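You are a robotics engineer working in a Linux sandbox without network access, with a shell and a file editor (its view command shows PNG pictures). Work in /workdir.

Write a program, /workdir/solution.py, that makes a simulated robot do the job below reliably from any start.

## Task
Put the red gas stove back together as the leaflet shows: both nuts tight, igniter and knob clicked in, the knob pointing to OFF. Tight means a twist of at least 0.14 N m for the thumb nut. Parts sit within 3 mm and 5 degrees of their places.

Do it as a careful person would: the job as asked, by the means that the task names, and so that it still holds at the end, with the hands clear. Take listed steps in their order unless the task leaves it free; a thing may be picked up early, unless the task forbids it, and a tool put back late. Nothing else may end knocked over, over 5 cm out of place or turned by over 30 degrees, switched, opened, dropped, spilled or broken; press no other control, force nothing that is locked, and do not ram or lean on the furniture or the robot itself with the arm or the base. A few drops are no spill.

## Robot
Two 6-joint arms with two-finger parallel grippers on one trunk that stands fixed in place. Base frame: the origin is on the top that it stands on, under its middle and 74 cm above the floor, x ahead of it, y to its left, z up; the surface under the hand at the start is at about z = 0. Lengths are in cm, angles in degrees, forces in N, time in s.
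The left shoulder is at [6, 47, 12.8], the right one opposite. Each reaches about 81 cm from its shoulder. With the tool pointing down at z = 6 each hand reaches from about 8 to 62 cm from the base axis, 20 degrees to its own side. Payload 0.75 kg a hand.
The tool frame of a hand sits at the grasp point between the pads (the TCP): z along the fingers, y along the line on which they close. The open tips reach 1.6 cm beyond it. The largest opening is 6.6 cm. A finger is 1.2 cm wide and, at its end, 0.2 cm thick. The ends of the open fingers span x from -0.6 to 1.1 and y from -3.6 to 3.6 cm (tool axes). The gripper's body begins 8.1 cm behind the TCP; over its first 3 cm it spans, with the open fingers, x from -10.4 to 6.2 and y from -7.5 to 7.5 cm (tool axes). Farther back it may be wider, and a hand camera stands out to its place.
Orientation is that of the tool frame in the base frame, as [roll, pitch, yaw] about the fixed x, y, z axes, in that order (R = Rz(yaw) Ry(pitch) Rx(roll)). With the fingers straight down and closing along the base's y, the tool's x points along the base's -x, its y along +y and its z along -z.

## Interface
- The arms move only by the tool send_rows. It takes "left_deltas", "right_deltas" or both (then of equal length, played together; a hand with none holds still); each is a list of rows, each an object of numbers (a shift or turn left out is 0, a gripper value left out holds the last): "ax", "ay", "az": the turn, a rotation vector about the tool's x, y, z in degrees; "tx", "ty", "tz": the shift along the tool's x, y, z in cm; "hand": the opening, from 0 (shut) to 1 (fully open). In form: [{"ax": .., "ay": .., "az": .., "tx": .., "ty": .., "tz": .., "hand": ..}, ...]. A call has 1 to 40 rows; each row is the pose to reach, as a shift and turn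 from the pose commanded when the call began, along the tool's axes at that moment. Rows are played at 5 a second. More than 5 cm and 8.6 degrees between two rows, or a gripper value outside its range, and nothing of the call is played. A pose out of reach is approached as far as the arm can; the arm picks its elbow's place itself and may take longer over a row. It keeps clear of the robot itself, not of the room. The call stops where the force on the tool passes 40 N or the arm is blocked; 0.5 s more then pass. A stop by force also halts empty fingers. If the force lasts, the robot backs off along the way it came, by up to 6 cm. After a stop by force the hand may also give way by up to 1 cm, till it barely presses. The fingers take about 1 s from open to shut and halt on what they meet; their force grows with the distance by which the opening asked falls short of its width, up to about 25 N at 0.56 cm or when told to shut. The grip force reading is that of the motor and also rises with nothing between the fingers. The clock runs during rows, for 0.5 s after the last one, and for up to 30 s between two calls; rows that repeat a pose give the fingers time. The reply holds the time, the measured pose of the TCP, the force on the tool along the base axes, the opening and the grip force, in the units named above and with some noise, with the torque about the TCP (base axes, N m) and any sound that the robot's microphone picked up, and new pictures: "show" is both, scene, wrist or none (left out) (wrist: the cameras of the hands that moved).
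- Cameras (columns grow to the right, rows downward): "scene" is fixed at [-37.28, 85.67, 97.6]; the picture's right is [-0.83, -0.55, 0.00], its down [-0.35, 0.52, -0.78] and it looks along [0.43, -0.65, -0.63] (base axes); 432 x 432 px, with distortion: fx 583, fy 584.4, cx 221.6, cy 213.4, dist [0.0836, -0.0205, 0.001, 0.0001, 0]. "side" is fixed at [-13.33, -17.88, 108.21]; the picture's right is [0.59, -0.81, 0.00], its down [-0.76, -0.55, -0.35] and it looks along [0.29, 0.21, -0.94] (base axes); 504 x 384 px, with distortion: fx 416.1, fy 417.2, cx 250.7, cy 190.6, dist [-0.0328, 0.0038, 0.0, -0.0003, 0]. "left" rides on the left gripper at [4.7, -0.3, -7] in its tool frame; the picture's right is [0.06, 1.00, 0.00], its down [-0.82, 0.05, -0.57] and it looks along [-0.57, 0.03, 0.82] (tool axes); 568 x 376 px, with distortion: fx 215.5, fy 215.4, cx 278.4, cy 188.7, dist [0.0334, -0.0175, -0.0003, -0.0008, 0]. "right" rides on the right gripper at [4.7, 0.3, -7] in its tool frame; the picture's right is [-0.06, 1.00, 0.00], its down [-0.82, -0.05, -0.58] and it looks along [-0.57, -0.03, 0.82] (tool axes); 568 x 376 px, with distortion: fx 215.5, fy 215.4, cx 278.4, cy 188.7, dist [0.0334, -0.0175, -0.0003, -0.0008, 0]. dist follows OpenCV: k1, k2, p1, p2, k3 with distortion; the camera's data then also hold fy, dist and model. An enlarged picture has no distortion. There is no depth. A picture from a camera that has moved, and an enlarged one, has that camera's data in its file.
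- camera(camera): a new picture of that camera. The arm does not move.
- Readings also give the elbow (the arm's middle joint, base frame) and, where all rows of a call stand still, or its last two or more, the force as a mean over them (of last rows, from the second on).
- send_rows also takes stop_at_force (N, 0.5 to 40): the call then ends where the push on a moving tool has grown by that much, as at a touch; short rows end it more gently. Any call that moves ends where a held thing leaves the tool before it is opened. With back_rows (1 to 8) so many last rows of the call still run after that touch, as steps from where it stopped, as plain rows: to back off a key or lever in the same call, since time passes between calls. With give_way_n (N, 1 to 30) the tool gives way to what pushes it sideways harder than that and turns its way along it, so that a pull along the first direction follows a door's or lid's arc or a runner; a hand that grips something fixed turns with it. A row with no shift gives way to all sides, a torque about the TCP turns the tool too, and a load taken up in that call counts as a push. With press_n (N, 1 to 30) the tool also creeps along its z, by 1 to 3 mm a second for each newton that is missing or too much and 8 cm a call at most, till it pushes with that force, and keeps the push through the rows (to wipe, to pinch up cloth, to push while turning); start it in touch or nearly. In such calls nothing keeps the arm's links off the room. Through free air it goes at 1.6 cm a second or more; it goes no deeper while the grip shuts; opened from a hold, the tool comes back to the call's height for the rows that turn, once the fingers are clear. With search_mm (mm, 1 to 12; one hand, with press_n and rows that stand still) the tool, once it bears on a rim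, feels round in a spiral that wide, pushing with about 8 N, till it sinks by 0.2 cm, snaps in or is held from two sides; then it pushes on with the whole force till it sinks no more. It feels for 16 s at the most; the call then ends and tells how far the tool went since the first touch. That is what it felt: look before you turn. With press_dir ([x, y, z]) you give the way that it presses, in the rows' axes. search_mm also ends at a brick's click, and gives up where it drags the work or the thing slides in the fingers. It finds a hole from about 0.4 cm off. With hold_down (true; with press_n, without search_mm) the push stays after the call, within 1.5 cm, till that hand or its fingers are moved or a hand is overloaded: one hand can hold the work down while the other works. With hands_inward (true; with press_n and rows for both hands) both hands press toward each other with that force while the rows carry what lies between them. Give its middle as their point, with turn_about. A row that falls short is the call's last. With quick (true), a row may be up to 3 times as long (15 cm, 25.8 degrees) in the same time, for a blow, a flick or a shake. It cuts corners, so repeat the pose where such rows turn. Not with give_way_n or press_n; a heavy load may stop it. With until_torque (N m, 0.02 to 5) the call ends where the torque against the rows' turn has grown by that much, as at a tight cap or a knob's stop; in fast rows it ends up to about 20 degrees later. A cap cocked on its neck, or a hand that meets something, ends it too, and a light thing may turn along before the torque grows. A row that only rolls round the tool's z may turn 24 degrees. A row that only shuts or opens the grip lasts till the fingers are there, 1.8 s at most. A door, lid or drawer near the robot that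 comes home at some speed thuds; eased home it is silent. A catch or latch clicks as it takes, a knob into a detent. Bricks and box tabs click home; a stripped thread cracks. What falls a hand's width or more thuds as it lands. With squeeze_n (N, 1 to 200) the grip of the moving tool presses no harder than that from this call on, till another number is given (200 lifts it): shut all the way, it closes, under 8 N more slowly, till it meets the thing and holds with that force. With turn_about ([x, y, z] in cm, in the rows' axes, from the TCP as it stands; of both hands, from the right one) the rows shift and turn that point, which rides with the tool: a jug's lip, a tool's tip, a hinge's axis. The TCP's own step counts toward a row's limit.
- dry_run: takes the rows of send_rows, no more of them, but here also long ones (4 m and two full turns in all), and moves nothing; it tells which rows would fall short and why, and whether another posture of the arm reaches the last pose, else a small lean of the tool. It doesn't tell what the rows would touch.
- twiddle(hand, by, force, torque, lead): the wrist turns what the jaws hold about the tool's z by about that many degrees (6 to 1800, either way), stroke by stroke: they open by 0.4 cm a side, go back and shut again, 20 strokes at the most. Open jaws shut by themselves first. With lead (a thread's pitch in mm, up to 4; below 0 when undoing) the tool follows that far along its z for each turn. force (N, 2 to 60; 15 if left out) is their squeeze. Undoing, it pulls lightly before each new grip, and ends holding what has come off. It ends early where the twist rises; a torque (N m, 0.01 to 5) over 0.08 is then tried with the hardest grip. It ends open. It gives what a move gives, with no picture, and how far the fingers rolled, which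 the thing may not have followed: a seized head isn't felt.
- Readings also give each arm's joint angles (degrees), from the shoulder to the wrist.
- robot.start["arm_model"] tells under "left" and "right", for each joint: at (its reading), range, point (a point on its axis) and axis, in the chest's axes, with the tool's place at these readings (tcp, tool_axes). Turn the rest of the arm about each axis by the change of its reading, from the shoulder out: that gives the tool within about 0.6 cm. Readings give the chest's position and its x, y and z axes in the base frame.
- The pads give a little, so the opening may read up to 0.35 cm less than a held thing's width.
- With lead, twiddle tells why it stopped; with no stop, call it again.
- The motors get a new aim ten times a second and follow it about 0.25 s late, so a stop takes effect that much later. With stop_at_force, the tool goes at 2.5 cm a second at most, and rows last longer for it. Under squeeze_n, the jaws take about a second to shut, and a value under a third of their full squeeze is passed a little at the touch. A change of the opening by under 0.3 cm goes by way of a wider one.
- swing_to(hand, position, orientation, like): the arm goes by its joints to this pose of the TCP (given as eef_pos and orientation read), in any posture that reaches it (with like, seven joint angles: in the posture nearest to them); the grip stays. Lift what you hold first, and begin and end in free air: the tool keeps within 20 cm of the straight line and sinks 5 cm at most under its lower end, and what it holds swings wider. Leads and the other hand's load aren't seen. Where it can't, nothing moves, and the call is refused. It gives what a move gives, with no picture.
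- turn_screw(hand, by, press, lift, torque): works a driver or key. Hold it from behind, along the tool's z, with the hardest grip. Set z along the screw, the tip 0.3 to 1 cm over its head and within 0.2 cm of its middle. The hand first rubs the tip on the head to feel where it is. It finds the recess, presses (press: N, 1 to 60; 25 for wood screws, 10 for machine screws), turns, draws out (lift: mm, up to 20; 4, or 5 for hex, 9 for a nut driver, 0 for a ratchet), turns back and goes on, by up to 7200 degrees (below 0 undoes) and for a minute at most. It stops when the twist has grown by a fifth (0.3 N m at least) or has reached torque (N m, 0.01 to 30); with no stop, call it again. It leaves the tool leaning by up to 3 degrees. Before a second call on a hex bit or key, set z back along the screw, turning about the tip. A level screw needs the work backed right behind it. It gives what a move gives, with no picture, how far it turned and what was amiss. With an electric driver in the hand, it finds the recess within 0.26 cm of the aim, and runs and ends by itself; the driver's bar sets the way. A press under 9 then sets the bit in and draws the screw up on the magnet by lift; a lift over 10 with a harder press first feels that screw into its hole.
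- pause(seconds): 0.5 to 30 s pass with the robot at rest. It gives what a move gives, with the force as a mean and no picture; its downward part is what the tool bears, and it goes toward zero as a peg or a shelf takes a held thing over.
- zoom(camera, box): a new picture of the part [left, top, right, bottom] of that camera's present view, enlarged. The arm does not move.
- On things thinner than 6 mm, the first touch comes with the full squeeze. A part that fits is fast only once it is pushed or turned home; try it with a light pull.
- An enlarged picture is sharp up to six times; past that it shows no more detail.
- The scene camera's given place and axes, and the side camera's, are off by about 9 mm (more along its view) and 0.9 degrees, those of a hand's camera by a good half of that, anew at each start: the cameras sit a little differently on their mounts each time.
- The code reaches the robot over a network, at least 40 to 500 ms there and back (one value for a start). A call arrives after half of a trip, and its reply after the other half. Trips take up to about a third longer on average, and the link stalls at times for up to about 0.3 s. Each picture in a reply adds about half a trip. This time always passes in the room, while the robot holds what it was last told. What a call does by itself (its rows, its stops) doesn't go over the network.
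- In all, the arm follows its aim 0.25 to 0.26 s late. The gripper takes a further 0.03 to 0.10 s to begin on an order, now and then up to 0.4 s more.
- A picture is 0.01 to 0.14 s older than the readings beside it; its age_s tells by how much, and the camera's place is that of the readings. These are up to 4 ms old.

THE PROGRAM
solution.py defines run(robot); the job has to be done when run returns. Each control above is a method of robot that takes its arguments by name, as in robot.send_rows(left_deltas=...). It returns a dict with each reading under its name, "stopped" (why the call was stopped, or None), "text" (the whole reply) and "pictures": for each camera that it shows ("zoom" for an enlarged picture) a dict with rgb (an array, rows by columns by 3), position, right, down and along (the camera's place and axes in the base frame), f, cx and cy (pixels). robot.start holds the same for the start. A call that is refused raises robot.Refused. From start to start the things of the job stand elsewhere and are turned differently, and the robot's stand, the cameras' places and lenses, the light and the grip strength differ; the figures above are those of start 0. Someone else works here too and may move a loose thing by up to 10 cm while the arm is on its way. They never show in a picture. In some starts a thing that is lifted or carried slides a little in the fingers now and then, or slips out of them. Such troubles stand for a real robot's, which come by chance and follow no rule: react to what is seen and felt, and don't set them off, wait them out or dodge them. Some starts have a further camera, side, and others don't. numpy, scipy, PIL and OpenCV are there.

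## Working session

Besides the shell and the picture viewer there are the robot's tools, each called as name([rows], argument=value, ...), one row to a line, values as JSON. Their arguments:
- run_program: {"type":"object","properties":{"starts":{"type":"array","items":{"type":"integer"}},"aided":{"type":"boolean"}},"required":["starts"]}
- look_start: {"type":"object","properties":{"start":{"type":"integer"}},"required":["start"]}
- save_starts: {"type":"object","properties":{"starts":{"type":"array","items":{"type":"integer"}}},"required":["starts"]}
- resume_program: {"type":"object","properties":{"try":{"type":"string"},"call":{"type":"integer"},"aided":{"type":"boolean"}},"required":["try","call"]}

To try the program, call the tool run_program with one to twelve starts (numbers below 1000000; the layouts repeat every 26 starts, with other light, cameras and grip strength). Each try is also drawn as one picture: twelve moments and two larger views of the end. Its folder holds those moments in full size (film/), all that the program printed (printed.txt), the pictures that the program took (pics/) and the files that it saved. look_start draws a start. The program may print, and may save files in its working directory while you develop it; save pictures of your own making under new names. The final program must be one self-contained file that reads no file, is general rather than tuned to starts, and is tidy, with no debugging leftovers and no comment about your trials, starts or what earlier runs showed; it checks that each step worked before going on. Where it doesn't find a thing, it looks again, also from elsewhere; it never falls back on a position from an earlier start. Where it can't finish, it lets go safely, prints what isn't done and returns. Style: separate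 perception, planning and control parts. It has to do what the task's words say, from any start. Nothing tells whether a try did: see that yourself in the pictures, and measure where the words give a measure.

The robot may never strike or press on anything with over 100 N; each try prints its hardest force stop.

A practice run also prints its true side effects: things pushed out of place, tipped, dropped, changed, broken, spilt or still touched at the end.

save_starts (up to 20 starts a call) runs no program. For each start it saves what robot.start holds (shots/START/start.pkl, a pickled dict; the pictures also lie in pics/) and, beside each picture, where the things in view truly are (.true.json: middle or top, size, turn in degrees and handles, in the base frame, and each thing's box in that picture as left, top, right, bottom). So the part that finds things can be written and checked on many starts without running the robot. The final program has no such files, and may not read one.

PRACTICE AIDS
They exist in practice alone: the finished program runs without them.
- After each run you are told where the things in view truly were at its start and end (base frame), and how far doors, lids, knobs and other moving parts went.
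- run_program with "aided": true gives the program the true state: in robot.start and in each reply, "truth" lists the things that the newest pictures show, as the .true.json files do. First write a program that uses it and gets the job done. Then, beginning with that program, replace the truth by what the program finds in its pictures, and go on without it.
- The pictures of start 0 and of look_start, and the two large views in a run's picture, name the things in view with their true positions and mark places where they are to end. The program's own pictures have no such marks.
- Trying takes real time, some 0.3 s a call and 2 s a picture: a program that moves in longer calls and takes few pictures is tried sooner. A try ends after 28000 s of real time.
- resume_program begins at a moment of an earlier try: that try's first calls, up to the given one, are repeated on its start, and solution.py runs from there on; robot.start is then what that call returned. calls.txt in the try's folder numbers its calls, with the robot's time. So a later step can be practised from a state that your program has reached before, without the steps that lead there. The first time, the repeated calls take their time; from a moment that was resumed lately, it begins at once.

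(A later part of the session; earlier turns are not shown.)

```bash
cd /workdir && cat src/80_skills.py
```

```text
# ======================================================================================
# Control: looking round, taking and putting
# ======================================================================================

class Fitter:
    """Both arms at work on the scene."""

    def __init__(self, robot):
        self.arms = [Arm(robot, side) for side in ('left', 'right')]
        self.arm = self.arms[0]  # the one at work
        self.scene = Scene([arm.chain.shoulder for arm in self.arms])
        self.sight = Sight(self.scene)
        self.album = []
        self.hunts = 0

    # ---- going about ----

    def load(self, arm):
        return next((thing for thing in self.scene.things if thing.holder is arm), None)

    def go(self, arm, goal, **options):
        thing = self.load(arm)
        points = apply(thing.local, thing.kind.skin) if thing else None
        arm.follow(plan_way(arm, drawn_in(arm, goal), self.scene.obstacles(thing), points), **options)

    def park(self, arm):
        goal = outpost(arm, arm.sign * 15, 25, 22)
        if distance(arm.frame[:3, 3], goal[:3, 3]) > 3:
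            self.go(arm, goal)

    def call_up(self, arm):
        """Puts this arm to work, and gets the other out of its way. A stop of one arm resets both commands."""
        for other in self.arms:
            if other is not arm:
                self.park(other)
                other.adrift = True
        self.arm = arm

    def shoot(self, goal):
        """Takes a picture from as near to this pose as there is room, and adds it to the album."""
        arm = self.arm
        self.go(arm, backed_off(arm, goal, self.scene.obstacles()), opening=FULL_OPENING, show='wrist')
        self.album.append((arm, arm.joints.copy(), arm.reply['pictures'][arm.side]))

    # ---- looking round ----

    def views(self, first=0):
        return [arm.view(picture, joints, FULL_OPENING) for arm, joints, picture in self.album[first:]]

    def pan(self, bearings, radius, height, lean):
        """Takes pictures round the arm's stand; bearings count outward."""
        for bearing in bearings:
            self.shoot(outpost(self.arm, self.arm.sign * bearing, radius, height, lean))

    def pictures(self):
        return [picture for arm, _, picture in self.album if arm is self.arm]

    def survey(self):
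        """Draws both hands in and takes the first pictures."""
        for arm in self.arms:
            arm.swing(arm.solve(outpost(arm, arm.joints[0], 16, 28, -10)))
        for self.arm in self.arms:
            self.pan(*PANS[0])
            self.arm.table = table_tone(self.pictures())

    def calibrate(self, arm, stove):
        """Calibrates an arm on views of the stove; gives the stove's pose as this arm sees it."""
        self.call_up(arm)
        guess, sightings = stove.frame, []
        arm.mount = find_fingers(self.pictures(), arm.mount, FULL_OPENING)[0]
        for stance in CALIBRATION_POSES:
            self.shoot(short_of(arm, stove.frame[:3, 3], *stance))
            view = arm.look()
            fit = spot_stove(view, guess)
            if fit.support > 0.5:
                sightings.append((arm.joints.copy(), inverse(view.frame) @ fit.frame, fit))
                guess = raised(levelled(fit.frame), -fit.frame[2, 3])
            if len(sightings) == 4:
                mount, finger_fit = find_fingers(self.pictures(), arm.mount, FULL_OPENING)
                arm.offsets, arm.mount, guess = calibrate(arm.chain, mount, finger_fit, sightings, guess)
                return levelled(guess)
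        raise Trouble(f'the {arm.side} camera does not make out the stove')

    def take_bearings(self):
        """Finds the stove and the leaflet, and calibrates both arms so that they agree on where the stove is."""
        stove, leaflet = Thing(CASE, np.eye(4)), Thing(LEAFLET, np.eye(4))
        views = self.views()
        for thing, middle, half in ((stove, (32, 0), (34, 40)), (leaflet, (52, 0), (24, 40))):
            self.sight.search(views, thing, middle, half, least=0)
            self.scene.things.append(thing)
        seen = [self.calibrate(arm, stove) for arm in self.arms]
        stove.put(blend(*seen, 0.5))
        for arm, frame in zip(self.arms, seen):
            arm.rebase(stove.frame @ inverse(frame))
        self.sight.search(self.views(), leaflet, (52, 0), (24, 40), least=0)

    def find_parts(self):
        """Finds the loose parts, the rack with the prongs and the board with the igniter."""
        views = self.views()
        for kind in (PLATE, RACK, BOARD, BODY, RING, CAP, KNOB, NUT, NUT):
            thing = Thing(kind, np.eye(4))
            self.scene.things.append(thing)
            content, places = {RACK: (PRONG, PRONGS_IN_RACK), BOARD: (IGNITER, [IGNITER_IN_BOARD])}.get(kind, (None, ()))
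            for place in places:
                self.scene.things.append(Thing(content, place, thing, home=Seat(thing, place, HOLDER_DEPTH)))
            if not self.sight.search(views, thing, least=0.15):
                self.hunt(thing)

    def look_round(self, thing):
        """Looks for a thing near where it was last seen, from higher up, and then everywhere."""
        place, first, missing = thing.middle, len(self.album), thing
        self.call_up(min(self.arms, key=lambda arm: (self.load(arm) is not None, arm is not self.arm)))
        for stances in SEARCH_POSES:
            for stance in stances:
                self.shoot(short_of(self.arm, place, *stance))
            missing = self.sight.relocate(self.views(first), thing, place[:2], 14)
            if missing is None:
                return
        self.hunt(missing)

    def hunt(self, thing):
        """Looks for a thing all over the table, in ever wider rings."""
        first, self.hunts = len(self.album), self.hunts + 1
        arms = sorted(self.arms, key=lambda arm: distance(arm.chain.shoulder, thing.middle))
        for pan, arm in itertools.product(PANS[::-1], arms):
            if self.hunts <= MOST_HUNTS and self.load(arm) is None:
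                self.call_up(arm)
                self.pan(*pan)
                if self.sight.search(self.views(first), thing):
                    return
        if self.hunts > MOST_HUNTS or not self.sight.search(self.views(first), thing, least=0.1):
            raise DeadEnd(f'the {thing.kind.name} is nowhere to be seen')

    def close_up(self, thing, *points):
        return self.arm.zoom(np.vstack([thing.skin, *points]))

    def check_on(self, thing):
        """Corrects the pose of a thing under the hand; tells whether it is there."""
        view = self.arm.look()
        found = self.sight.track_root(view, thing.root) and (thing.holder is None or self.sight.track_rider(view, thing))
        if found and thing.kind is KNOB:
            self.sight.read_pointer(view, thing)
        return found

    def miss(self, thing):
        """Notes that a thing is not where it was thought to be, and looks for it."""
        self.sight.refuted.append((thing.root.kind, thing.root.frame))
        self.look_round(thing)

    def examine(self, nut):
        """Looks at a loose nut from the top and from the side; tells whether it is there, and notes how it rests."""
        self.call_up(nearest(self.arms, nut.frame))
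        views = []
        for stance in NUT_STANCES:
            self.shoot(viewpoint(self.arm, self.scene, nut, *stance))
            views.append(self.arm.zoom(nut.middle + grid(*[(-1.6, 1.6)] * 3, 4)))
        return self.sight.read_nut(*views, nut)

    # ---- taking ----

    def reach_for(self, thing, move):
        """Brings the open fingers round a thing; gives False if it turns out to lie otherwise than planned."""
        arm, grip = move.arm, move.grip
        self.call_up(arm)
        thing.put(move.source, thing.holder)
        thing.grip = grip
        height = headroom(apply(thing.frame @ grip.tool, finger_points(grip.width / 2)), self.scene.bodies(), 1.5)
        self.go(arm, raised(thing.frame @ grip.tool, height), opening=grip.gape, show='wrist')
        if not self.check_on(thing):
            self.miss(thing)
            return False
        if distance(thing.frame[:3, 3], move.source[:3, 3]) > 1.5 or angle_between(thing.frame, move.source) > 15:
            return False
        self.close_in(thing)
        return True

    def close_in(self, thing):
        """Lowers the open fingers round a thing; for a flat thing they feel for the table."""
        arm, grip = self.arm, thing.grip
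        flat = apply(thing.frame @ grip.tool, finger_points(grip.gape))[:, 2].min() < 0.15

        def goal():
            return raised(thing.frame @ grip.tool, 0.4 * flat)

        arm.move(goal(), 0.8)
        for _ in range(3):
            arm.settle(goal(), grip.pad, 0.07, (-0.15, 0.15))
            self.sight.track(self.close_up(thing), thing, 0.15, 0.05, 0.3, 3, least=0.3)
            error = arm.error(goal(), grip.pad)
            if np.hypot(*error[:2]) < 0.13 and abs(error[2]) < 0.2:
                break
        if np.abs(error).max() > 0.45:
            raise Trouble(f'the hand does not get to the {thing.kind.name}')
        if flat:
            arm.land(raised(goal(), -0.5), grip.pad)
            arm.sink(raised(goal(), -0.65), grip.pad)

    def lift(self, thing):
        """Closes the fingers on a thing and lifts it clear."""
        arm, grip = self.arm, thing.grip
        arm.set_fingers(0)
        if not arm.holds(grip):
            raise Trouble(f'the fingers did not close on the {thing.kind.name}')
        if thing.holder is None:
            thing.home = Seat(None, thing.frame)
        thing.put(thing.frame, arm)
        thing.local = between_pads(thing.local, grip)
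        self.lift_clear(thing)

    def lift_clear(self, thing):
        self.arm.rise(headroom(thing.skin, self.scene.bodies(thing), 1.0) + 0.5, 0.4)

    def let_go(self, gape):
        """Opens the fingers and takes them up and away."""
        arm = self.arm
        arm.set_fingers(gape)
        height = headroom(apply(arm.frame, finger_points(arm.opening)), self.scene.bodies(), 1.5)
        arm.rise(max(height, 3), show='wrist')

    # ---- putting ----

    def approach(self, thing, seat):
        """Brings the held thing over its seat; gives the seat, turned as it suits the arm, and whether it is seen."""
        arm, grip = thing.holder, replace(thing.grip, tool=inverse(thing.local))
        frame = best_seating(arm, thing.kind, seat, grip, self.scene.obstacles(thing))[1]
        seat = replace(seat, local=seat.local @ inverse(seat.frame) @ frame, depth=max(seat.depth - grip.short, 0))
        height = headroom(apply(frame, thing.kind.skin), self.scene.bodies(thing), 1.8)
        self.call_up(arm)
        self.go(arm, raised(frame, max(height, seat.depth + 2.5)) @ grip.tool, show='wrist')
        return seat, self.sight_seat(thing, seat)

    def sight_seat(self, thing, seat):
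        """Measures the held thing and its seat anew; tells whether the seat was seen."""
        if not self.arm.holds(thing.grip):
            raise Trouble(f'the {thing.kind.name} is no longer in the hand')
        view = self.arm.look()
        seen = seat.holder is None or self.sight.track_root(view, seat.holder.root)
        if seen and seat.holder and seat.holder.kind is PLATE:
            self.sight.track(view, seat.holder, 0.05, 0.03, 0.1, 0.4, least=0.55, reach=4)
        if not self.sight.track_held(self.close_up(thing, seat.frame[:3, 3]), thing) and seat is not thing.home:
            raise Trouble(f'the {thing.kind.name} does not lie in the hand as it should')
        if seat.thread and tilt_of(thing.local) < 169:
            raise Trouble(f'the {thing.kind.name} lies crooked in the hand')
        return seen

    def put(self, thing, seat):
        """Lowers the held thing into its seat, and keeps hold of it."""
        arm = thing.holder
        turned, seen = self.approach(thing, seat)
        if not seen:
            self.look_round(seat.holder.root)
            turned, _ = self.approach(thing, seat)

        def goal(height, peck):
            return raised(turned.frame @ shift(*np.multiply(peck, seat.peck)), height) @ inverse(thing.local)

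        arm.sounds.clear()
        for peck in PECKS:
            arm.move(goal(turned.depth + 0.45, peck), 0.8, show='wrist')
            self.sight_seat(thing, seat)
            foot = thing.local[:3, 3]
            arm.settle(goal(turned.depth + 0.45, peck), foot, 0.2, (-0.2, 0.3))
            with suppress(Bump):
                arm.land(goal(max(turned.depth - 0.3, 0), peck), foot)
                if self.push_home(goal(0, peck), foot, turned):
                    return
            if seat.clicks and 'heard: snap' in arm.sounds:
                return
            arm.rise(0.4)
        raise Trouble(f'the {thing.kind.name} does not go into its place')

    def push_home(self, goal, foot, seat):
        """Sinks the foot of a held thing to the goal; presses harder only on what is in its guide and has to click."""
        arm = self.arm
        height = arm.sink(goal, foot)
        if seat.clicks and height > seat.depth - 0.25:
            arm.feel_round()
            height = arm.error(goal, foot)[2]
        for force in (5, 10, 14, 20):
            if 'heard: snap' in arm.sounds if seat.clicks else height < 0.15:
                break
            if force > 5 and not (seat.clicks and height < seat.depth - 0.25):
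                break
            arm.press(force, foot)
            height = arm.error(goal, foot)[2]
        if seat.clicks:
            return 'heard: snap' in arm.sounds
        centred = np.hypot(*arm.error(goal, foot)[:2]) < (0.25 if seat.thread else 0.5)
        return seat.holder is None or (centred and height < max(0.4 * seat.depth, 0.2))

    def seat(self, thing, seat):
        """Notes that the thing in the hand now belongs to its seat."""
        thing.put(seat.frame @ turn(z=yaw_of(inverse(seat.frame) @ thing.frame)), seat.holder)

    def screw_down(self, nut, seat):
        """Turns a nut, stroke by stroke, till it has twice in a row resisted with the twist of a tight one."""
        arm, top = self.arm, nut.local
        tool = inverse(nut.frame) @ arm.frame
        tool[:2, 3] -= apply(tool, nut.grip.pad)[:2]
        nut.grip = replace(nut.grip, tool=tool)
        wrist, gape, turned, resisted = arm.joints[5], nut.grip.width + 0.65, 0, 0
        for stroke in range(MOST_STROKES):
            angle = STROKE / 2 if resisted else STROKE
            resisted = resisted + 1 if arm.roll(angle, 0, until_torque=TIGHT) else 0
            turned += 0 if resisted else angle
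            nut.local = raised(top, -min(PITCH * turned / 360, top[2, 3] - seat.local[2, 3] + seat.thread))
            if resisted == 2:
                arm.roll(wrist + STROKE / 2 - arm.command[5], gape)
                return
            check = stroke % 4 == 0 or resisted or not arm.holds(nut.grip)
            arm.roll(wrist - arm.command[5], gape, show='wrist' if check else 'none')
            if check:
                self.sight.track_root(arm.look(), nut.root)
                off, askew = self.sight.misfit([self.close_up(nut)], nut)
                if turned < 360 and (off > 0.5 or askew > 12):
                    raise Trouble('the nut has come off its stud')
            arm.settle(nut.frame @ tool, nut.grip.pad, 0.08 if check else 0.15, (-0.2, 0.2), tries=3)
        raise DeadEnd('a nut does not get tight')

    def register(self, thing):
        """Corrects the pose of what a thing rests on, by all but the thing itself; gives the change."""
        root, holder, local = thing.root, thing.holder, thing.local
        before = root.frame
        thing.put(thing.frame)
        self.sight.track_root(self.arm.look(), root)
        thing.holder, thing.local = holder, local
        return root.frame @ inverse(before)

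    def inspect(self, thing, seat, leniency=1.0):
        """Looks at a thing from above and from the side; tells whether it sits in its seat, else finds where it is."""
        self.register(thing)
        above, size = self.close_up(thing), thing.kind.size
        self.shoot(viewpoint(self.arm, self.scene, thing, 5 + size / 2, 3 + size / 4, 20, yaw_of(self.arm.frame)))
        above.carry(self.register(thing))
        views = [above, self.close_up(thing)]
        off, askew = self.sight.misfit(views, thing)
        if off < 0.35 * leniency and askew < seat.play * leniency:
            thing.home = seat
            return True
        if not self.sight.track_astray(views, thing):
            self.look_round(thing)
        return False

    def release(self, thing, seat, leniency=1.0):
        """Lets go of a thing in its seat; tells whether it is there."""
        self.let_go(thing.grip.gape)
        if seat.holder is None:
            thing.home = seat
            return self.check_on(thing)
        return seat.clicks or self.inspect(thing, seat, leniency)

    # ---- fitting ----

    def bring(self, thing, seat, spare_seats):
        """Moves a thing to its seat, by way of stops if need be, and keeps hold of it there."""
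        for _ in range(MOST_MOVES):
            if thing.kind is NUT and not self.examine(thing):
                self.miss(thing)
                continue
            move = plan_step(self.scene, self.arms, thing, seat, spare_seats)
            if move is None:
                raise Trouble(f'no way to move the {thing.kind.name}')
            if self.reach_for(thing, move):
                self.lift(thing)
                self.put(thing, move.seat)
                self.seat(thing, move.seat)
                if move.seat is seat:
                    return move.arm
                self.release(thing, move.seat)
        raise Trouble(f'the {thing.kind.name} keeps getting away')

    def empty_hand(self, thing):
        """Puts a thing back if it is still in the hand, and takes the hand away; tells whether it was."""
        if thing.holder in self.arms:
            self.arm = thing.holder
            if self.arm.holds(thing.grip):
                self.lift_clear(thing)
                self.put(thing, thing.home)
                self.seat(thing, thing.home)
                return self.release(thing, thing.home)
            if level_distance(thing.middle, thing.home.frame[:3, 3]) < 12:
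                thing.put(thing.home.frame, thing.home.holder)
            else:
                thing.put(shift(*thing.middle[:2]))
        self.let_go(thing.grip.gape if thing.grip else FULL_OPENING)
        return False

    def install(self, thing, seat, spare_seats=()):
        """Fits a thing in its seat, and tries again where that goes wrong."""
        arm, upset = None, False
        for attempt in range(MOST_ATTEMPTS):
            try:
                if upset and not self.empty_hand(thing):
                    self.look_round(thing)
                upset = False
                if not (arm and is_fast(thing, seat)):
                    arm = self.bring(thing, seat, spare_seats)
                elif seat.thread and not self.reach_for(thing, Move(arm, thing.grip, thing.frame, seat)):
                    continue
                if seat.thread:
                    self.screw_down(thing, seat)
                if self.release(thing, seat, 1 + 0.15 * attempt):
                    return
                print(f'Trying again: the {thing.kind.name} does not sit right.')
            except Trouble as trouble:
                print(f'Trying again: {trouble}.')
                self.arm.mishaps.append(self.arm.frame)
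                upset = True
        raise DeadEnd(f'the {thing.kind.name} could not be fitted')

    def wind_up(self):
        """Sets down whatever is held, and takes both hands clear."""
        for self.arm in self.arms:
            thing = self.load(self.arm)
            with suppress(Trouble, DeadEnd):
                if thing:
                    self.empty_hand(thing)
            with suppress(Trouble):
                if self.load(self.arm):
                    self.lay_down(thing)
            with suppress(Trouble):
                if self.arm.opening < FULL_OPENING - 0.3:
                    self.let_go(max(self.arm.opening + 1, 3))
                self.park(self.arm)

    def lay_down(self, thing):
        """Lowers the held thing onto a free part of the table by feel, and lets go."""
        arm = self.arm
        for place in free_places(self.scene, thing, [arm], 1):
            goal = place @ pose(axes=thing.frame[:3, :3])
            goal = raised(goal, -apply(goal, thing.kind.skin)[:, 2].min()) @ inverse(thing.local)
            self.go(arm, raised(goal, 2.5))
            with suppress(Bump):
                arm.sink(raised(goal, -1), thing.grip.pad)
            thing.put(thing.frame)
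            self.let_go(thing.grip.gape)
```

```bash
cd /workdir && cat src/00_head.py src/20_models.py
```

```text
"""Reassembles the red gas stove with two arms, in the order of its leaflet.

Lengths are in cm, angles in degrees, poses are 4 x 4 matrices in the base frame.
"""
import itertools
from contextlib import suppress
from dataclasses import dataclass, field, replace
from functools import lru_cache
from operator import itemgetter

import cv2
import numpy as np
from scipy.ndimage import center_of_mass
from scipy.optimize import least_squares
from scipy.spatial import ConvexHull
from scipy.spatial.transform import Rotation


class Trouble(Exception):
    """A step did not go as it should."""


class Bump(Trouble):
    """A motion ended because the hand met something."""


class DeadEnd(Exception):
    """The job cannot go on."""


# ======================================================================================
# Geometry
# ======================================================================================

UP = np.array([0.0, 0.0, 1.0])


def unit(v):
    v = np.asarray(v, float)
    return v / np.maximum(np.linalg.norm(v, axis=-1, keepdims=True), 1e-12)


def wrap(angle, period=360.0):
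    return (angle + period / 2) % period - period / 2


def rotation(vector):
    return cv2.Rodrigues(np.radians(np.asarray(vector, float)))[0]


def rotation_vector(matrix):
    return np.degrees(Rotation.from_matrix(matrix[:3, :3]).as_rotvec())


def pose(position=(0, 0, 0), axes=np.eye(3)):
    result = np.eye(4)
    result[:3, :3], result[:3, 3] = axes, position
    return result


def shift(x=0.0, y=0.0, z=0.0):
    return pose((x, y, z))


def turn(x=0.0, y=0.0, z=0.0):
    return pose(axes=rotation((x, y, z)))


def raised(frame, height):
    return shift(z=height) @ frame


def swung(frame, point, vector):
    """The frame turned about a point by a rotation vector."""
    return pose(point, rotation(vector)) @ pose(-point) @ frame


def hand_pose(position, azimuth=0.0, lean=0.0):
    """The tool pointing down, its camera looking along azimuth; a lean points the fingers that way too."""
    return pose(position) @ turn(z=azimuth) @ turn(y=180 - lean)


def inverse(frame):
    return pose(-frame[:3, :3].T @ frame[:3, 3], frame[:3, :3].T)


def apply(frame, points):
    return np.asarray(points, float) @ frame[:3, :3].T + frame[:3, 3]


def from_vector(vector):
    return pose(vector[:3], rotation(vector[3:]))


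def to_vector(frame):
    return np.r_[frame[:3, 3], rotation_vector(frame)]


def heading(vector):
    return np.degrees(np.arctan2(vector[1], vector[0]))


def yaw_of(frame):
    return heading(frame[:3, 0])


def tilt_of(frame):
    return np.degrees(np.arccos(np.clip(frame[2, 2], -1, 1)))


def distance(a, b):
    return float(np.linalg.norm(np.asarray(a, float) - b))


def level_distance(a, b):
    return float(np.hypot(a[0] - b[0], a[1] - b[1]))


def crossing(origins, directions):
    """The point nearest to all these lines."""
    across = [np.eye(3) - np.outer(direction, direction) for direction in directions]
    return np.linalg.lstsq(sum(across), sum(part @ origin for part, origin in zip(across, origins)), rcond=None)[0]


def blend(a, b, share):
    """The pose that share of the way from a to b."""
    return pose(a[:3, 3] + share * (b[:3, 3] - a[:3, 3]),
                a[:3, :3] @ rotation(share * rotation_vector(inverse(a) @ b)))


def levelled(frame):
    """The frame stood upright."""
    return swung(frame, frame[:3, 3], unit(np.cross(frame[:3, 2], UP)) * tilt_of(frame))


def slid(start, end):
    """The frame start, brought as near to end as shifts and turns about the vertical take it."""
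    return pose(end[:3, 3], rotation(UP * rotation_vector(end[:3, :3] @ start[:3, :3].T)) @ start[:3, :3])


def angle_between(a, b):
    return float(np.linalg.norm(rotation_vector(inverse(a) @ b)))




# ======================================================================================
# Models of the hand, the stove and its parts; each part's origin is under its middle
# ======================================================================================

FULL_OPENING = 6.6
TIPS = np.array([0.3, 0.0, 1.6])  # between the fingers' ends, in the tool's frame
PAD = np.array([0.3, 0.0, 1.1])   # where things are held


def finger_section(opening, side, z, x, y):
    return [(TIPS[0] + a, side * (opening / 2 + b), z) for a in x for b in y]


def finger_solids(opening):
    """Both fingers in the tool's frame."""
    solids = []
    for side in (-1, 1):
        end = finger_section(opening, side, TIPS[2], (-0.5, 0.5), (0.0, 0.17))
        middle = finger_section(opening, side, -2.5, (-1.93, 1.29), (0.39, 1.94))
        root = (finger_section(opening, side, -4.3, (-2.6, 1.65), (0.55, 2.7))
                + finger_section(opening, side, -5.4, (-3.0, 2.6), (0.6, 2.8))
                + finger_section(opening, side, -8.0, (-3.0, 2.6), (0.6, 2.8)))
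        solids += [Block(end + middle, 'finger'), Block(middle + root, 'finger', traced=False)]
    return solids


def grid(x, y, z, step):
    """Points that fill a box."""
    return np.array(list(itertools.product(*(np.linspace(a, b, int((b - a) / step) + 2) for a, b in (x, y, z)))))


@lru_cache
def finger_points(opening):
    """Points on the fingers, in the tool's frame."""
    points = []
    for z in np.r_[np.linspace(TIPS[2], -2.5, 11), np.linspace(-3.4, -8, 6)]:
        back, front, inner, outer = (np.interp(-z, (-TIPS[2], 2.5, 4.3, 5.4), row) for row in (
            (-0.5, -1.93, -2.6, -3.0), (0.5, 1.29, 1.65, 2.6), (0.0, 0.39, 0.55, 0.6), (0.17, 1.94, 2.7, 2.8)))
        for side in (-1, 1):
            points += finger_section(opening, side, z, np.linspace(back, front, 5), (inner, outer))
    return np.array(points)


HAND_POINTS = np.concatenate([grid((-10.4, 6.2), (-3.5, 3.5), (-12, -8.1), 2.5), grid((3.2, 6.2), (-2, 2), (-7, -6), 2),
                              grid((-3.5, 3.5), (-7.5, 7.5), (-12, -8.1), 2.5), grid((-3, 3), (-3, 3), (-22, -14), 3)])
GUARDED_POINTS = np.array([*itertools.product((-2, 2), (-6.4, 6.4), [-3]), (6.2, 0, -8.1), TIPS])


def robot_solids(shoulders):
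    """The pole in the middle and the arms' stands."""
    solids = [Lathe([(0, 0), (5.3, 0), (5.3, 5), (4, 12), (3, 60), (0, 60)], 'finger')]
    for x, y, _ in shoulders:
        solids += [Lathe([(0, 0), (10.8, 0), (10.8, 1.2), (6.5, 1.2), (6.5, 16), (0, 16)], 'finger', (x, y)),
                   box((x - 21, x), (y - 5.5, y + 5.5), (0, 6), 'finger')]
    return solids


def hole(radius, z, at=(0, 0)):
    return Lathe([(radius, z + 0.01), (0, z + 0.01)], 'unknown', at=at)


# The stove's origin is under the burner, x points to the gas canister and -y to the word OFF.
FOOT, FLOOR, BRACKET, SOCKET_TOP, LEDGE, RIM, SHAFT_TOP = 1.51, 1.79, 2.59, 3.91, 5.95, 6.55, 7.7
STUDS = (0.0, -5.8), (0.0, 5.8)
SOCKET, SHAFT = (4.0, 0.0), (14.87, -7.25)
STUD_TOP = 3.53


def case_solids():
    well, walls = 9.45, (FOOT, RIM)
    arch = [(14.8 + 4.7 * np.cos(a), 4.27 + 4.23 * np.sin(a)) for a in np.linspace(0, np.pi, 17)]
    solids = [box((-well, well), (-well, well), (FOOT, FLOOR), 'floor'),
              box((-1.58, 1.58), (-7.6, 7.6), (BRACKET - 0.2, BRACKET), 'steel'),
              box((10.12, 19.54), (-11.3, -4.51), (FOOT, RIM - 0.03), 'black', bevel=0.2),
              slab([(10.1, FOOT), (19.5, FOOT), *arch], (-4.34, 11.27), 'red', traced=False),
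              Lathe([(0.75, FLOOR), (0.75, SOCKET_TOP), (0.345, SOCKET_TOP), (0.345, 2.5), (0, 2.5)], 'black', SOCKET),
              Lathe([(0.39, BRACKET), (0.39, 3.15), (0.27, 3.45), (0, 3.45)], 'brass'),
              Lathe([(0.29, RIM), (0.29, SHAFT_TOP - 0.15), (0.2, SHAFT_TOP), (0, SHAFT_TOP)], 'brass', SHAFT)]
    for side, stud in zip((-1, 1), STUDS):
        solids += [box((-10.12, 10.12), (side * well, side * 11.3), walls, 'red', bevel=0.1),
                   box((side * well, side * 10.12), (-well, well), walls, 'red', bevel=0.1),
                   Lathe([(0.285, BRACKET), (0.285, STUD_TOP - 0.15), (0.2, STUD_TOP), (0, STUD_TOP)], 'steel', stud),
                   *(box((end * 7.04, end * well), (side * 7.04, side * well), (LEDGE - 0.1, LEDGE), 'steel')
                     for end in (-1, 1))]
    return solids


def body_solids():
    return [box((-1.39, 1.39), (-7.2, 7.2), (0, 0.26), 'cast'), *(hole(0.39, 0.26, stud) for stud in STUDS),
            Lathe([(1.33, 0.26), (1.33, 3.72), (2.8, 3.72), (2.8, 4.8), (2.27, 4.8), (2.27, 4.04),
                   (0.9, 4.04), (0.9, 0.4), (0, 0.4)], 'cast')]


SLOTS = [turn(z=45 + 90 * n) @ shift(10.02) @ turn(z=180) for n in range(4)]
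PLATE_TOP, SLOT_TOP = 0.25, 1.47


def plate_solids():
    solids = [box((-9.25, 9.25), (-9.25, 9.25), (0, PLATE_TOP), 'steel', bore=5.3),
              Lathe([(5.19, 0), (5.5, 0), (5.5, PLATE_TOP), (5.5, 2.0), (5.19, 2.0), (5.19, 0)], 'steel')]
    for slot in SLOTS:
        solids += [box((-1.43, 1.43), (-0.5, 0.5), (PLATE_TOP, SLOT_TOP), 'steel', slot),
                   box((-1.24, 1.24), (-0.29, 0.29), (SLOT_TOP, SLOT_TOP + 0.01), 'unknown', slot)]
    return solids


def ring_solids():
    return [Lathe([(2.2, 0), (2.2, 0.7), (2.9, 0.7), (2.9, 1.7), (1.74, 1.7)], 'polished'),
            Lathe([(1.74, 1.7), (1.62, 1.55), (1.62, 0), (2.2, 0)], 'brass', traced=False)]


def cap_solids():
    """Its glossy side mirrors what is round it."""
    return [Lathe([(0, 0), (1.55, 0), (1.55, 0.7), (2.8, 0.7), (2.8, 1.39)], 'unknown'),
            Lathe([(2.8, 1.39), (2.68, 1.51), (0, 1.6)], 'black')]


def knob_solids():
    """The pointer lies along +x."""
    mark = (-0.157, 0.157)
    return [rod(1.8, (0, 1.22), 'black'), box((-1.73, 1.73), (-0.58, 0.58), (0.9, 2.84), 'black', bevel=0.3),
            box((0.2, 1.48), mark, (2.84, 2.85), 'white'), box((1.73, 1.74), mark, (1.22, 2.5), 'white')]


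def nut_solids():
    return [Lathe([(0.33, 0), (0.73, 0), (0.73, 0.35), (1.06, 0.6), (1.06, 1.52), (0.33, 1.6), (0.33, 0)], 'brass'),
            hole(0.33, 1.6), Lathe([(0, -0.01), (0.33, -0.01)], 'unknown')]


def knurled_solids():
    """The nut with its thirty teeth, as an enlarged picture shows it."""
    teeth = [(*radius * rotation((angle + end) * UP)[:2, 0], z) for end in (0, 180) for z in (0.53, 1.53)
             for radius, angle in ((1.015, -6), (1.107, 0), (1.015, 6))]
    return [*(Block(apply(turn(z=angle), teeth), 'unknown') for angle in range(0, 180, 12)),
            rod(0.73, (0, 0.53), 'brass'), Lathe([(0.9, 1.53), (0.4, 1.6), (0, 1.6)], 'brass', traced=False),
            *nut_solids()[1:]]


def igniter_solids():
    return [Lathe([(0, 0), (0.3, 0), (0.3, 1.05), (0, 1.05)], 'unknown', traced=False),
            Lathe([(0, 1.05), (0.6, 1.05), (0.6, 3.78), (0.4, 4.2), (0, 4.2)], 'white'), rod(0.11, (4.2, 5.5), 'cast')]


def prong_solids():
    """The origin is under the tab and the long arm lies along +x."""
    sides = (-0.15, 0.15)
    return [slab([(-1.1, 0), (1.1, 0), (1.1, 1.9), (-1.1, 1.9)], sides, 'black'),
            slab([(-1.1, 1.83), (1.1, 1.83), (2.0, 3.24), (2.0, 4.3), (-2.0, 4.3), (-2.0, 3.01)], sides, 'black'),
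            slab([(1.99, 3.24), (6.0, 3.74), (6.0, 4.3), (1.99, 4.3)], sides, 'black')]


HOLDER_DEPTH = 1.07
IGNITER_IN_BOARD = shift(z=0.8)
PRONGS_IN_RACK = [shift(y=y, z=1.2) for y in (-6, -2, 2, 6)]


def board_solids():
    """The origin is under the igniter's holder."""
    return [box((-14.5, 2.5), (-2.2, 2.2), (0, 0.55), 'wood'), rod(1.1, (0.55, 1.86), 'wood')]


def rack_solids():
    return [box((-2.5, 4.5), (-8, 8), (0, 1.12), 'wood'),
            *(box((-1.63, 1.63), (-0.68, 0.68), (-0.08, 1.15), 'wood', seat) for seat in PRONGS_IN_RACK)]


def leaflet_solids():
    """The origin is at the middle of its foot; it leans toward +x."""
    return [slab([(0, 0), (0.4, 0), (13.6, 26.3), (13.2, 26.5)], (-21, 21), 'white')]


@dataclass
class Grip:
    """A way to hold a thing."""

    tool: np.ndarray    # in the thing's frame
    pad: np.ndarray     # the point of the tool that is at the thing
    width: float        # between the pads when they hold it
    gape: float         # opening of the fingers round it
    short: float = 0.0  # how far above its seat the thing has to be let go
    cost: float = 0.0   # of a makeshift


def grips(point, width, gape, headings=(0, 180), leans=range(-40, 41, 8), pad=PAD):
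    """The grips across a point of a thing, with the hand at these headings and leans."""
    return [Grip(hand_pose(point, azimuth, lean) @ pose(np.negative(pad)), np.array(pad), width, gape)
            for azimuth in headings for lean in leans]


def tab_grips():
    """The grips on a prong that lies flat: the corners of the leaning fingers pinch the edges of its tab."""
    found = []
    for side, lean in itertools.product((-1, 1), (-50, -45, -40, 40, 45, 50)):
        tips = (0, side * (0.5 * np.cos(np.radians(lean)) - 0.08), 1.15)
        found.append(Grip(hand_pose(tips, -90 * side * np.sign(lean), lean) @ pose(-TIPS), TIPS, 2.12, 3.0, 0.5))
    return found


@dataclass(eq=False)
class Kind:
    """A kind of thing, the ways to hold it and the ways in which it rests on the table."""

    name: str
    solids: list
    period: float = 360.0  # the turn after which it looks the same; 0 for a round thing
    grips: list = ()
    stands: bool = True    # whether it stays upright on the table
    lying: tuple = ()      # its poses when it has fallen over
    slack: float = 0.0     # from what tilt it drops back into such a pose
    ledge: tuple = ()      # height and paint of a level face on which small things may rest

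    def __post_init__(self):
        self.skin = np.concatenate([solid.skin(1.0) for solid in self.solids])
        self.middle = (self.skin.min(0) + self.skin.max(0)) / 2
        self.size = 2 * np.linalg.norm(self.skin - self.middle, axis=1).max()
        self.turns = [turn(z=angle) for angle in np.arange(0, 360, self.period or 15)]


CASE = Kind('stove', case_solids(), ledge=(FLOOR, 'floor'))
LEAFLET = Kind('leaflet', leaflet_solids())
BOARD = Kind('parts board', board_solids(), ledge=(0.55, 'wood'))
RACK = Kind('prong rack', rack_solids(), ledge=(1.12, 'wood'))
IGNITER = Kind('igniter', igniter_solids(), 0, grips((0, 0, 2.35), 1.1, 3.2, (0,), range(-64, 65, 8), (0.3, 0, 1.35)),
               stands=False, lying=(shift(x=-2.6, z=0.6) @ turn(y=90),))
BODY = Kind('burner body', body_solids(), 180, grips((0, 0, 4.1), 5.56, FULL_OPENING, range(0, 180, 15)),
            ledge=(0.26, 'cast'))
NUT = Kind('thumb nut', nut_solids(), 0, grips((0, 0, 1.0), 2.08, 3.4, (0,), range(-176, 181, 8), (0, 0, 1.1)),
           lying=(shift(x=-0.8, z=1.06) @ turn(y=90),), slack=20)
NUT_RESTS = [np.eye(4), turn(y=180),  # upright, on its head, on its side, and tipped onto its collar
             *(turn(z=yaw) @ turn(y=tilt) for tilt in (90, 56) for yaw in range(0, 360, 15))]
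KNURL = np.array([0.0, 0.0, 1.0])  # the middle of the nut's rim
KNURLED = knurled_solids()
PLATE = Kind('drip plate', plate_solids(), 90,
             [grip for angle in range(-30, 31, 15)
              for grip in grips(rotation(angle * UP) @ (5.35, 0, 1.15), 0.26, 2.2, (angle + 90, angle - 90))],
             ledge=(PLATE_TOP, 'steel'))
RING = Kind('flame ring', ring_solids(), 0, grips((0, 0, 1.15), 5.7, FULL_OPENING, (0,)))
CAP = Kind('burner cap', cap_solids(), 0, grips((0, 0, 1.05), 5.48, FULL_OPENING, (0,)))
PRONG = Kind('pan prong', prong_solids(), 360, grips((0.3, 0, 2.8), 0.2, 2.0) + tab_grips(), stands=False,
             lying=tuple(shift(-2, side * 2.15, 0.15) @ turn(x=side * 90) for side in (-1, 1)))
KNOB = Kind('stove knob', knob_solids(), 360, grips((0, 0, 2.0), 1.05, 3.0)
            + [replace(grip, cost=3.0) for grip in grips((0, 0, 0.9), 3.5, 5.0, range(0, 360, 30), (-24, -12, 0, 12))])


class Thing:
    """A thing and its pose, given in the frame of what holds it: another thing, a hand or, if None, the table."""

    def __init__(self, kind, local, holder=None, home=None):
        self.kind, self.local, self.holder = kind, local, holder
        self.home = home  # the seat in which it last rested well
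        self.grip = None  # how it is or was last held

    @property
    def frame(self):
        return self.local if self.holder is None else self.holder.frame @ self.local

    @property
    def middle(self):
        return apply(self.frame, self.kind.middle)

    @property
    def skin(self):
        return apply(self.frame, self.kind.skin)

    @property
    def root(self):
        """The thing at the bottom of the stack."""
        return self.holder.root if isinstance(self.holder, Thing) else self

    def put(self, frame, holder=None):
        self.local = from_vector(to_vector(frame if holder is None else inverse(holder.frame) @ frame))
        self.holder = holder

    def rides_on(self, other):
        return self.holder is other or (isinstance(self.holder, Thing) and self.holder.rides_on(other))


@dataclass
class Seat:
    """A place for a thing, in the frame of its holder."""

    holder: Thing
    local: np.ndarray
    depth: float = 0.0          # how far the thing sinks after it first meets the holder
    peck: tuple = (0.09, 0.09)  # how far beside the seat to aim when it does not sink
    play: float = 5.5           # how far it may be askew there
    thread: float = 0.0         # how far it is then screwed down
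    clicks: bool = False

    @property
    def frame(self):
        return self.local if self.holder is None else self.holder.frame @ self.local


class Scene:
    """What is known to be on the table."""

    def __init__(self, shoulders):
        self.robot = (robot_solids(shoulders), np.eye(4))
        self.things = []

    def all(self, kind):
        return [thing for thing in self.things if thing.kind is kind]

    def one(self, kind):
        return next(iter(self.all(kind)), None)

    def bodies(self, *left_out):
        return [(thing.kind.solids, thing.frame) for thing in self.things if thing not in left_out]

    def obstacles(self, *left_out):
        return [*self.bodies(*left_out), self.robot]
```

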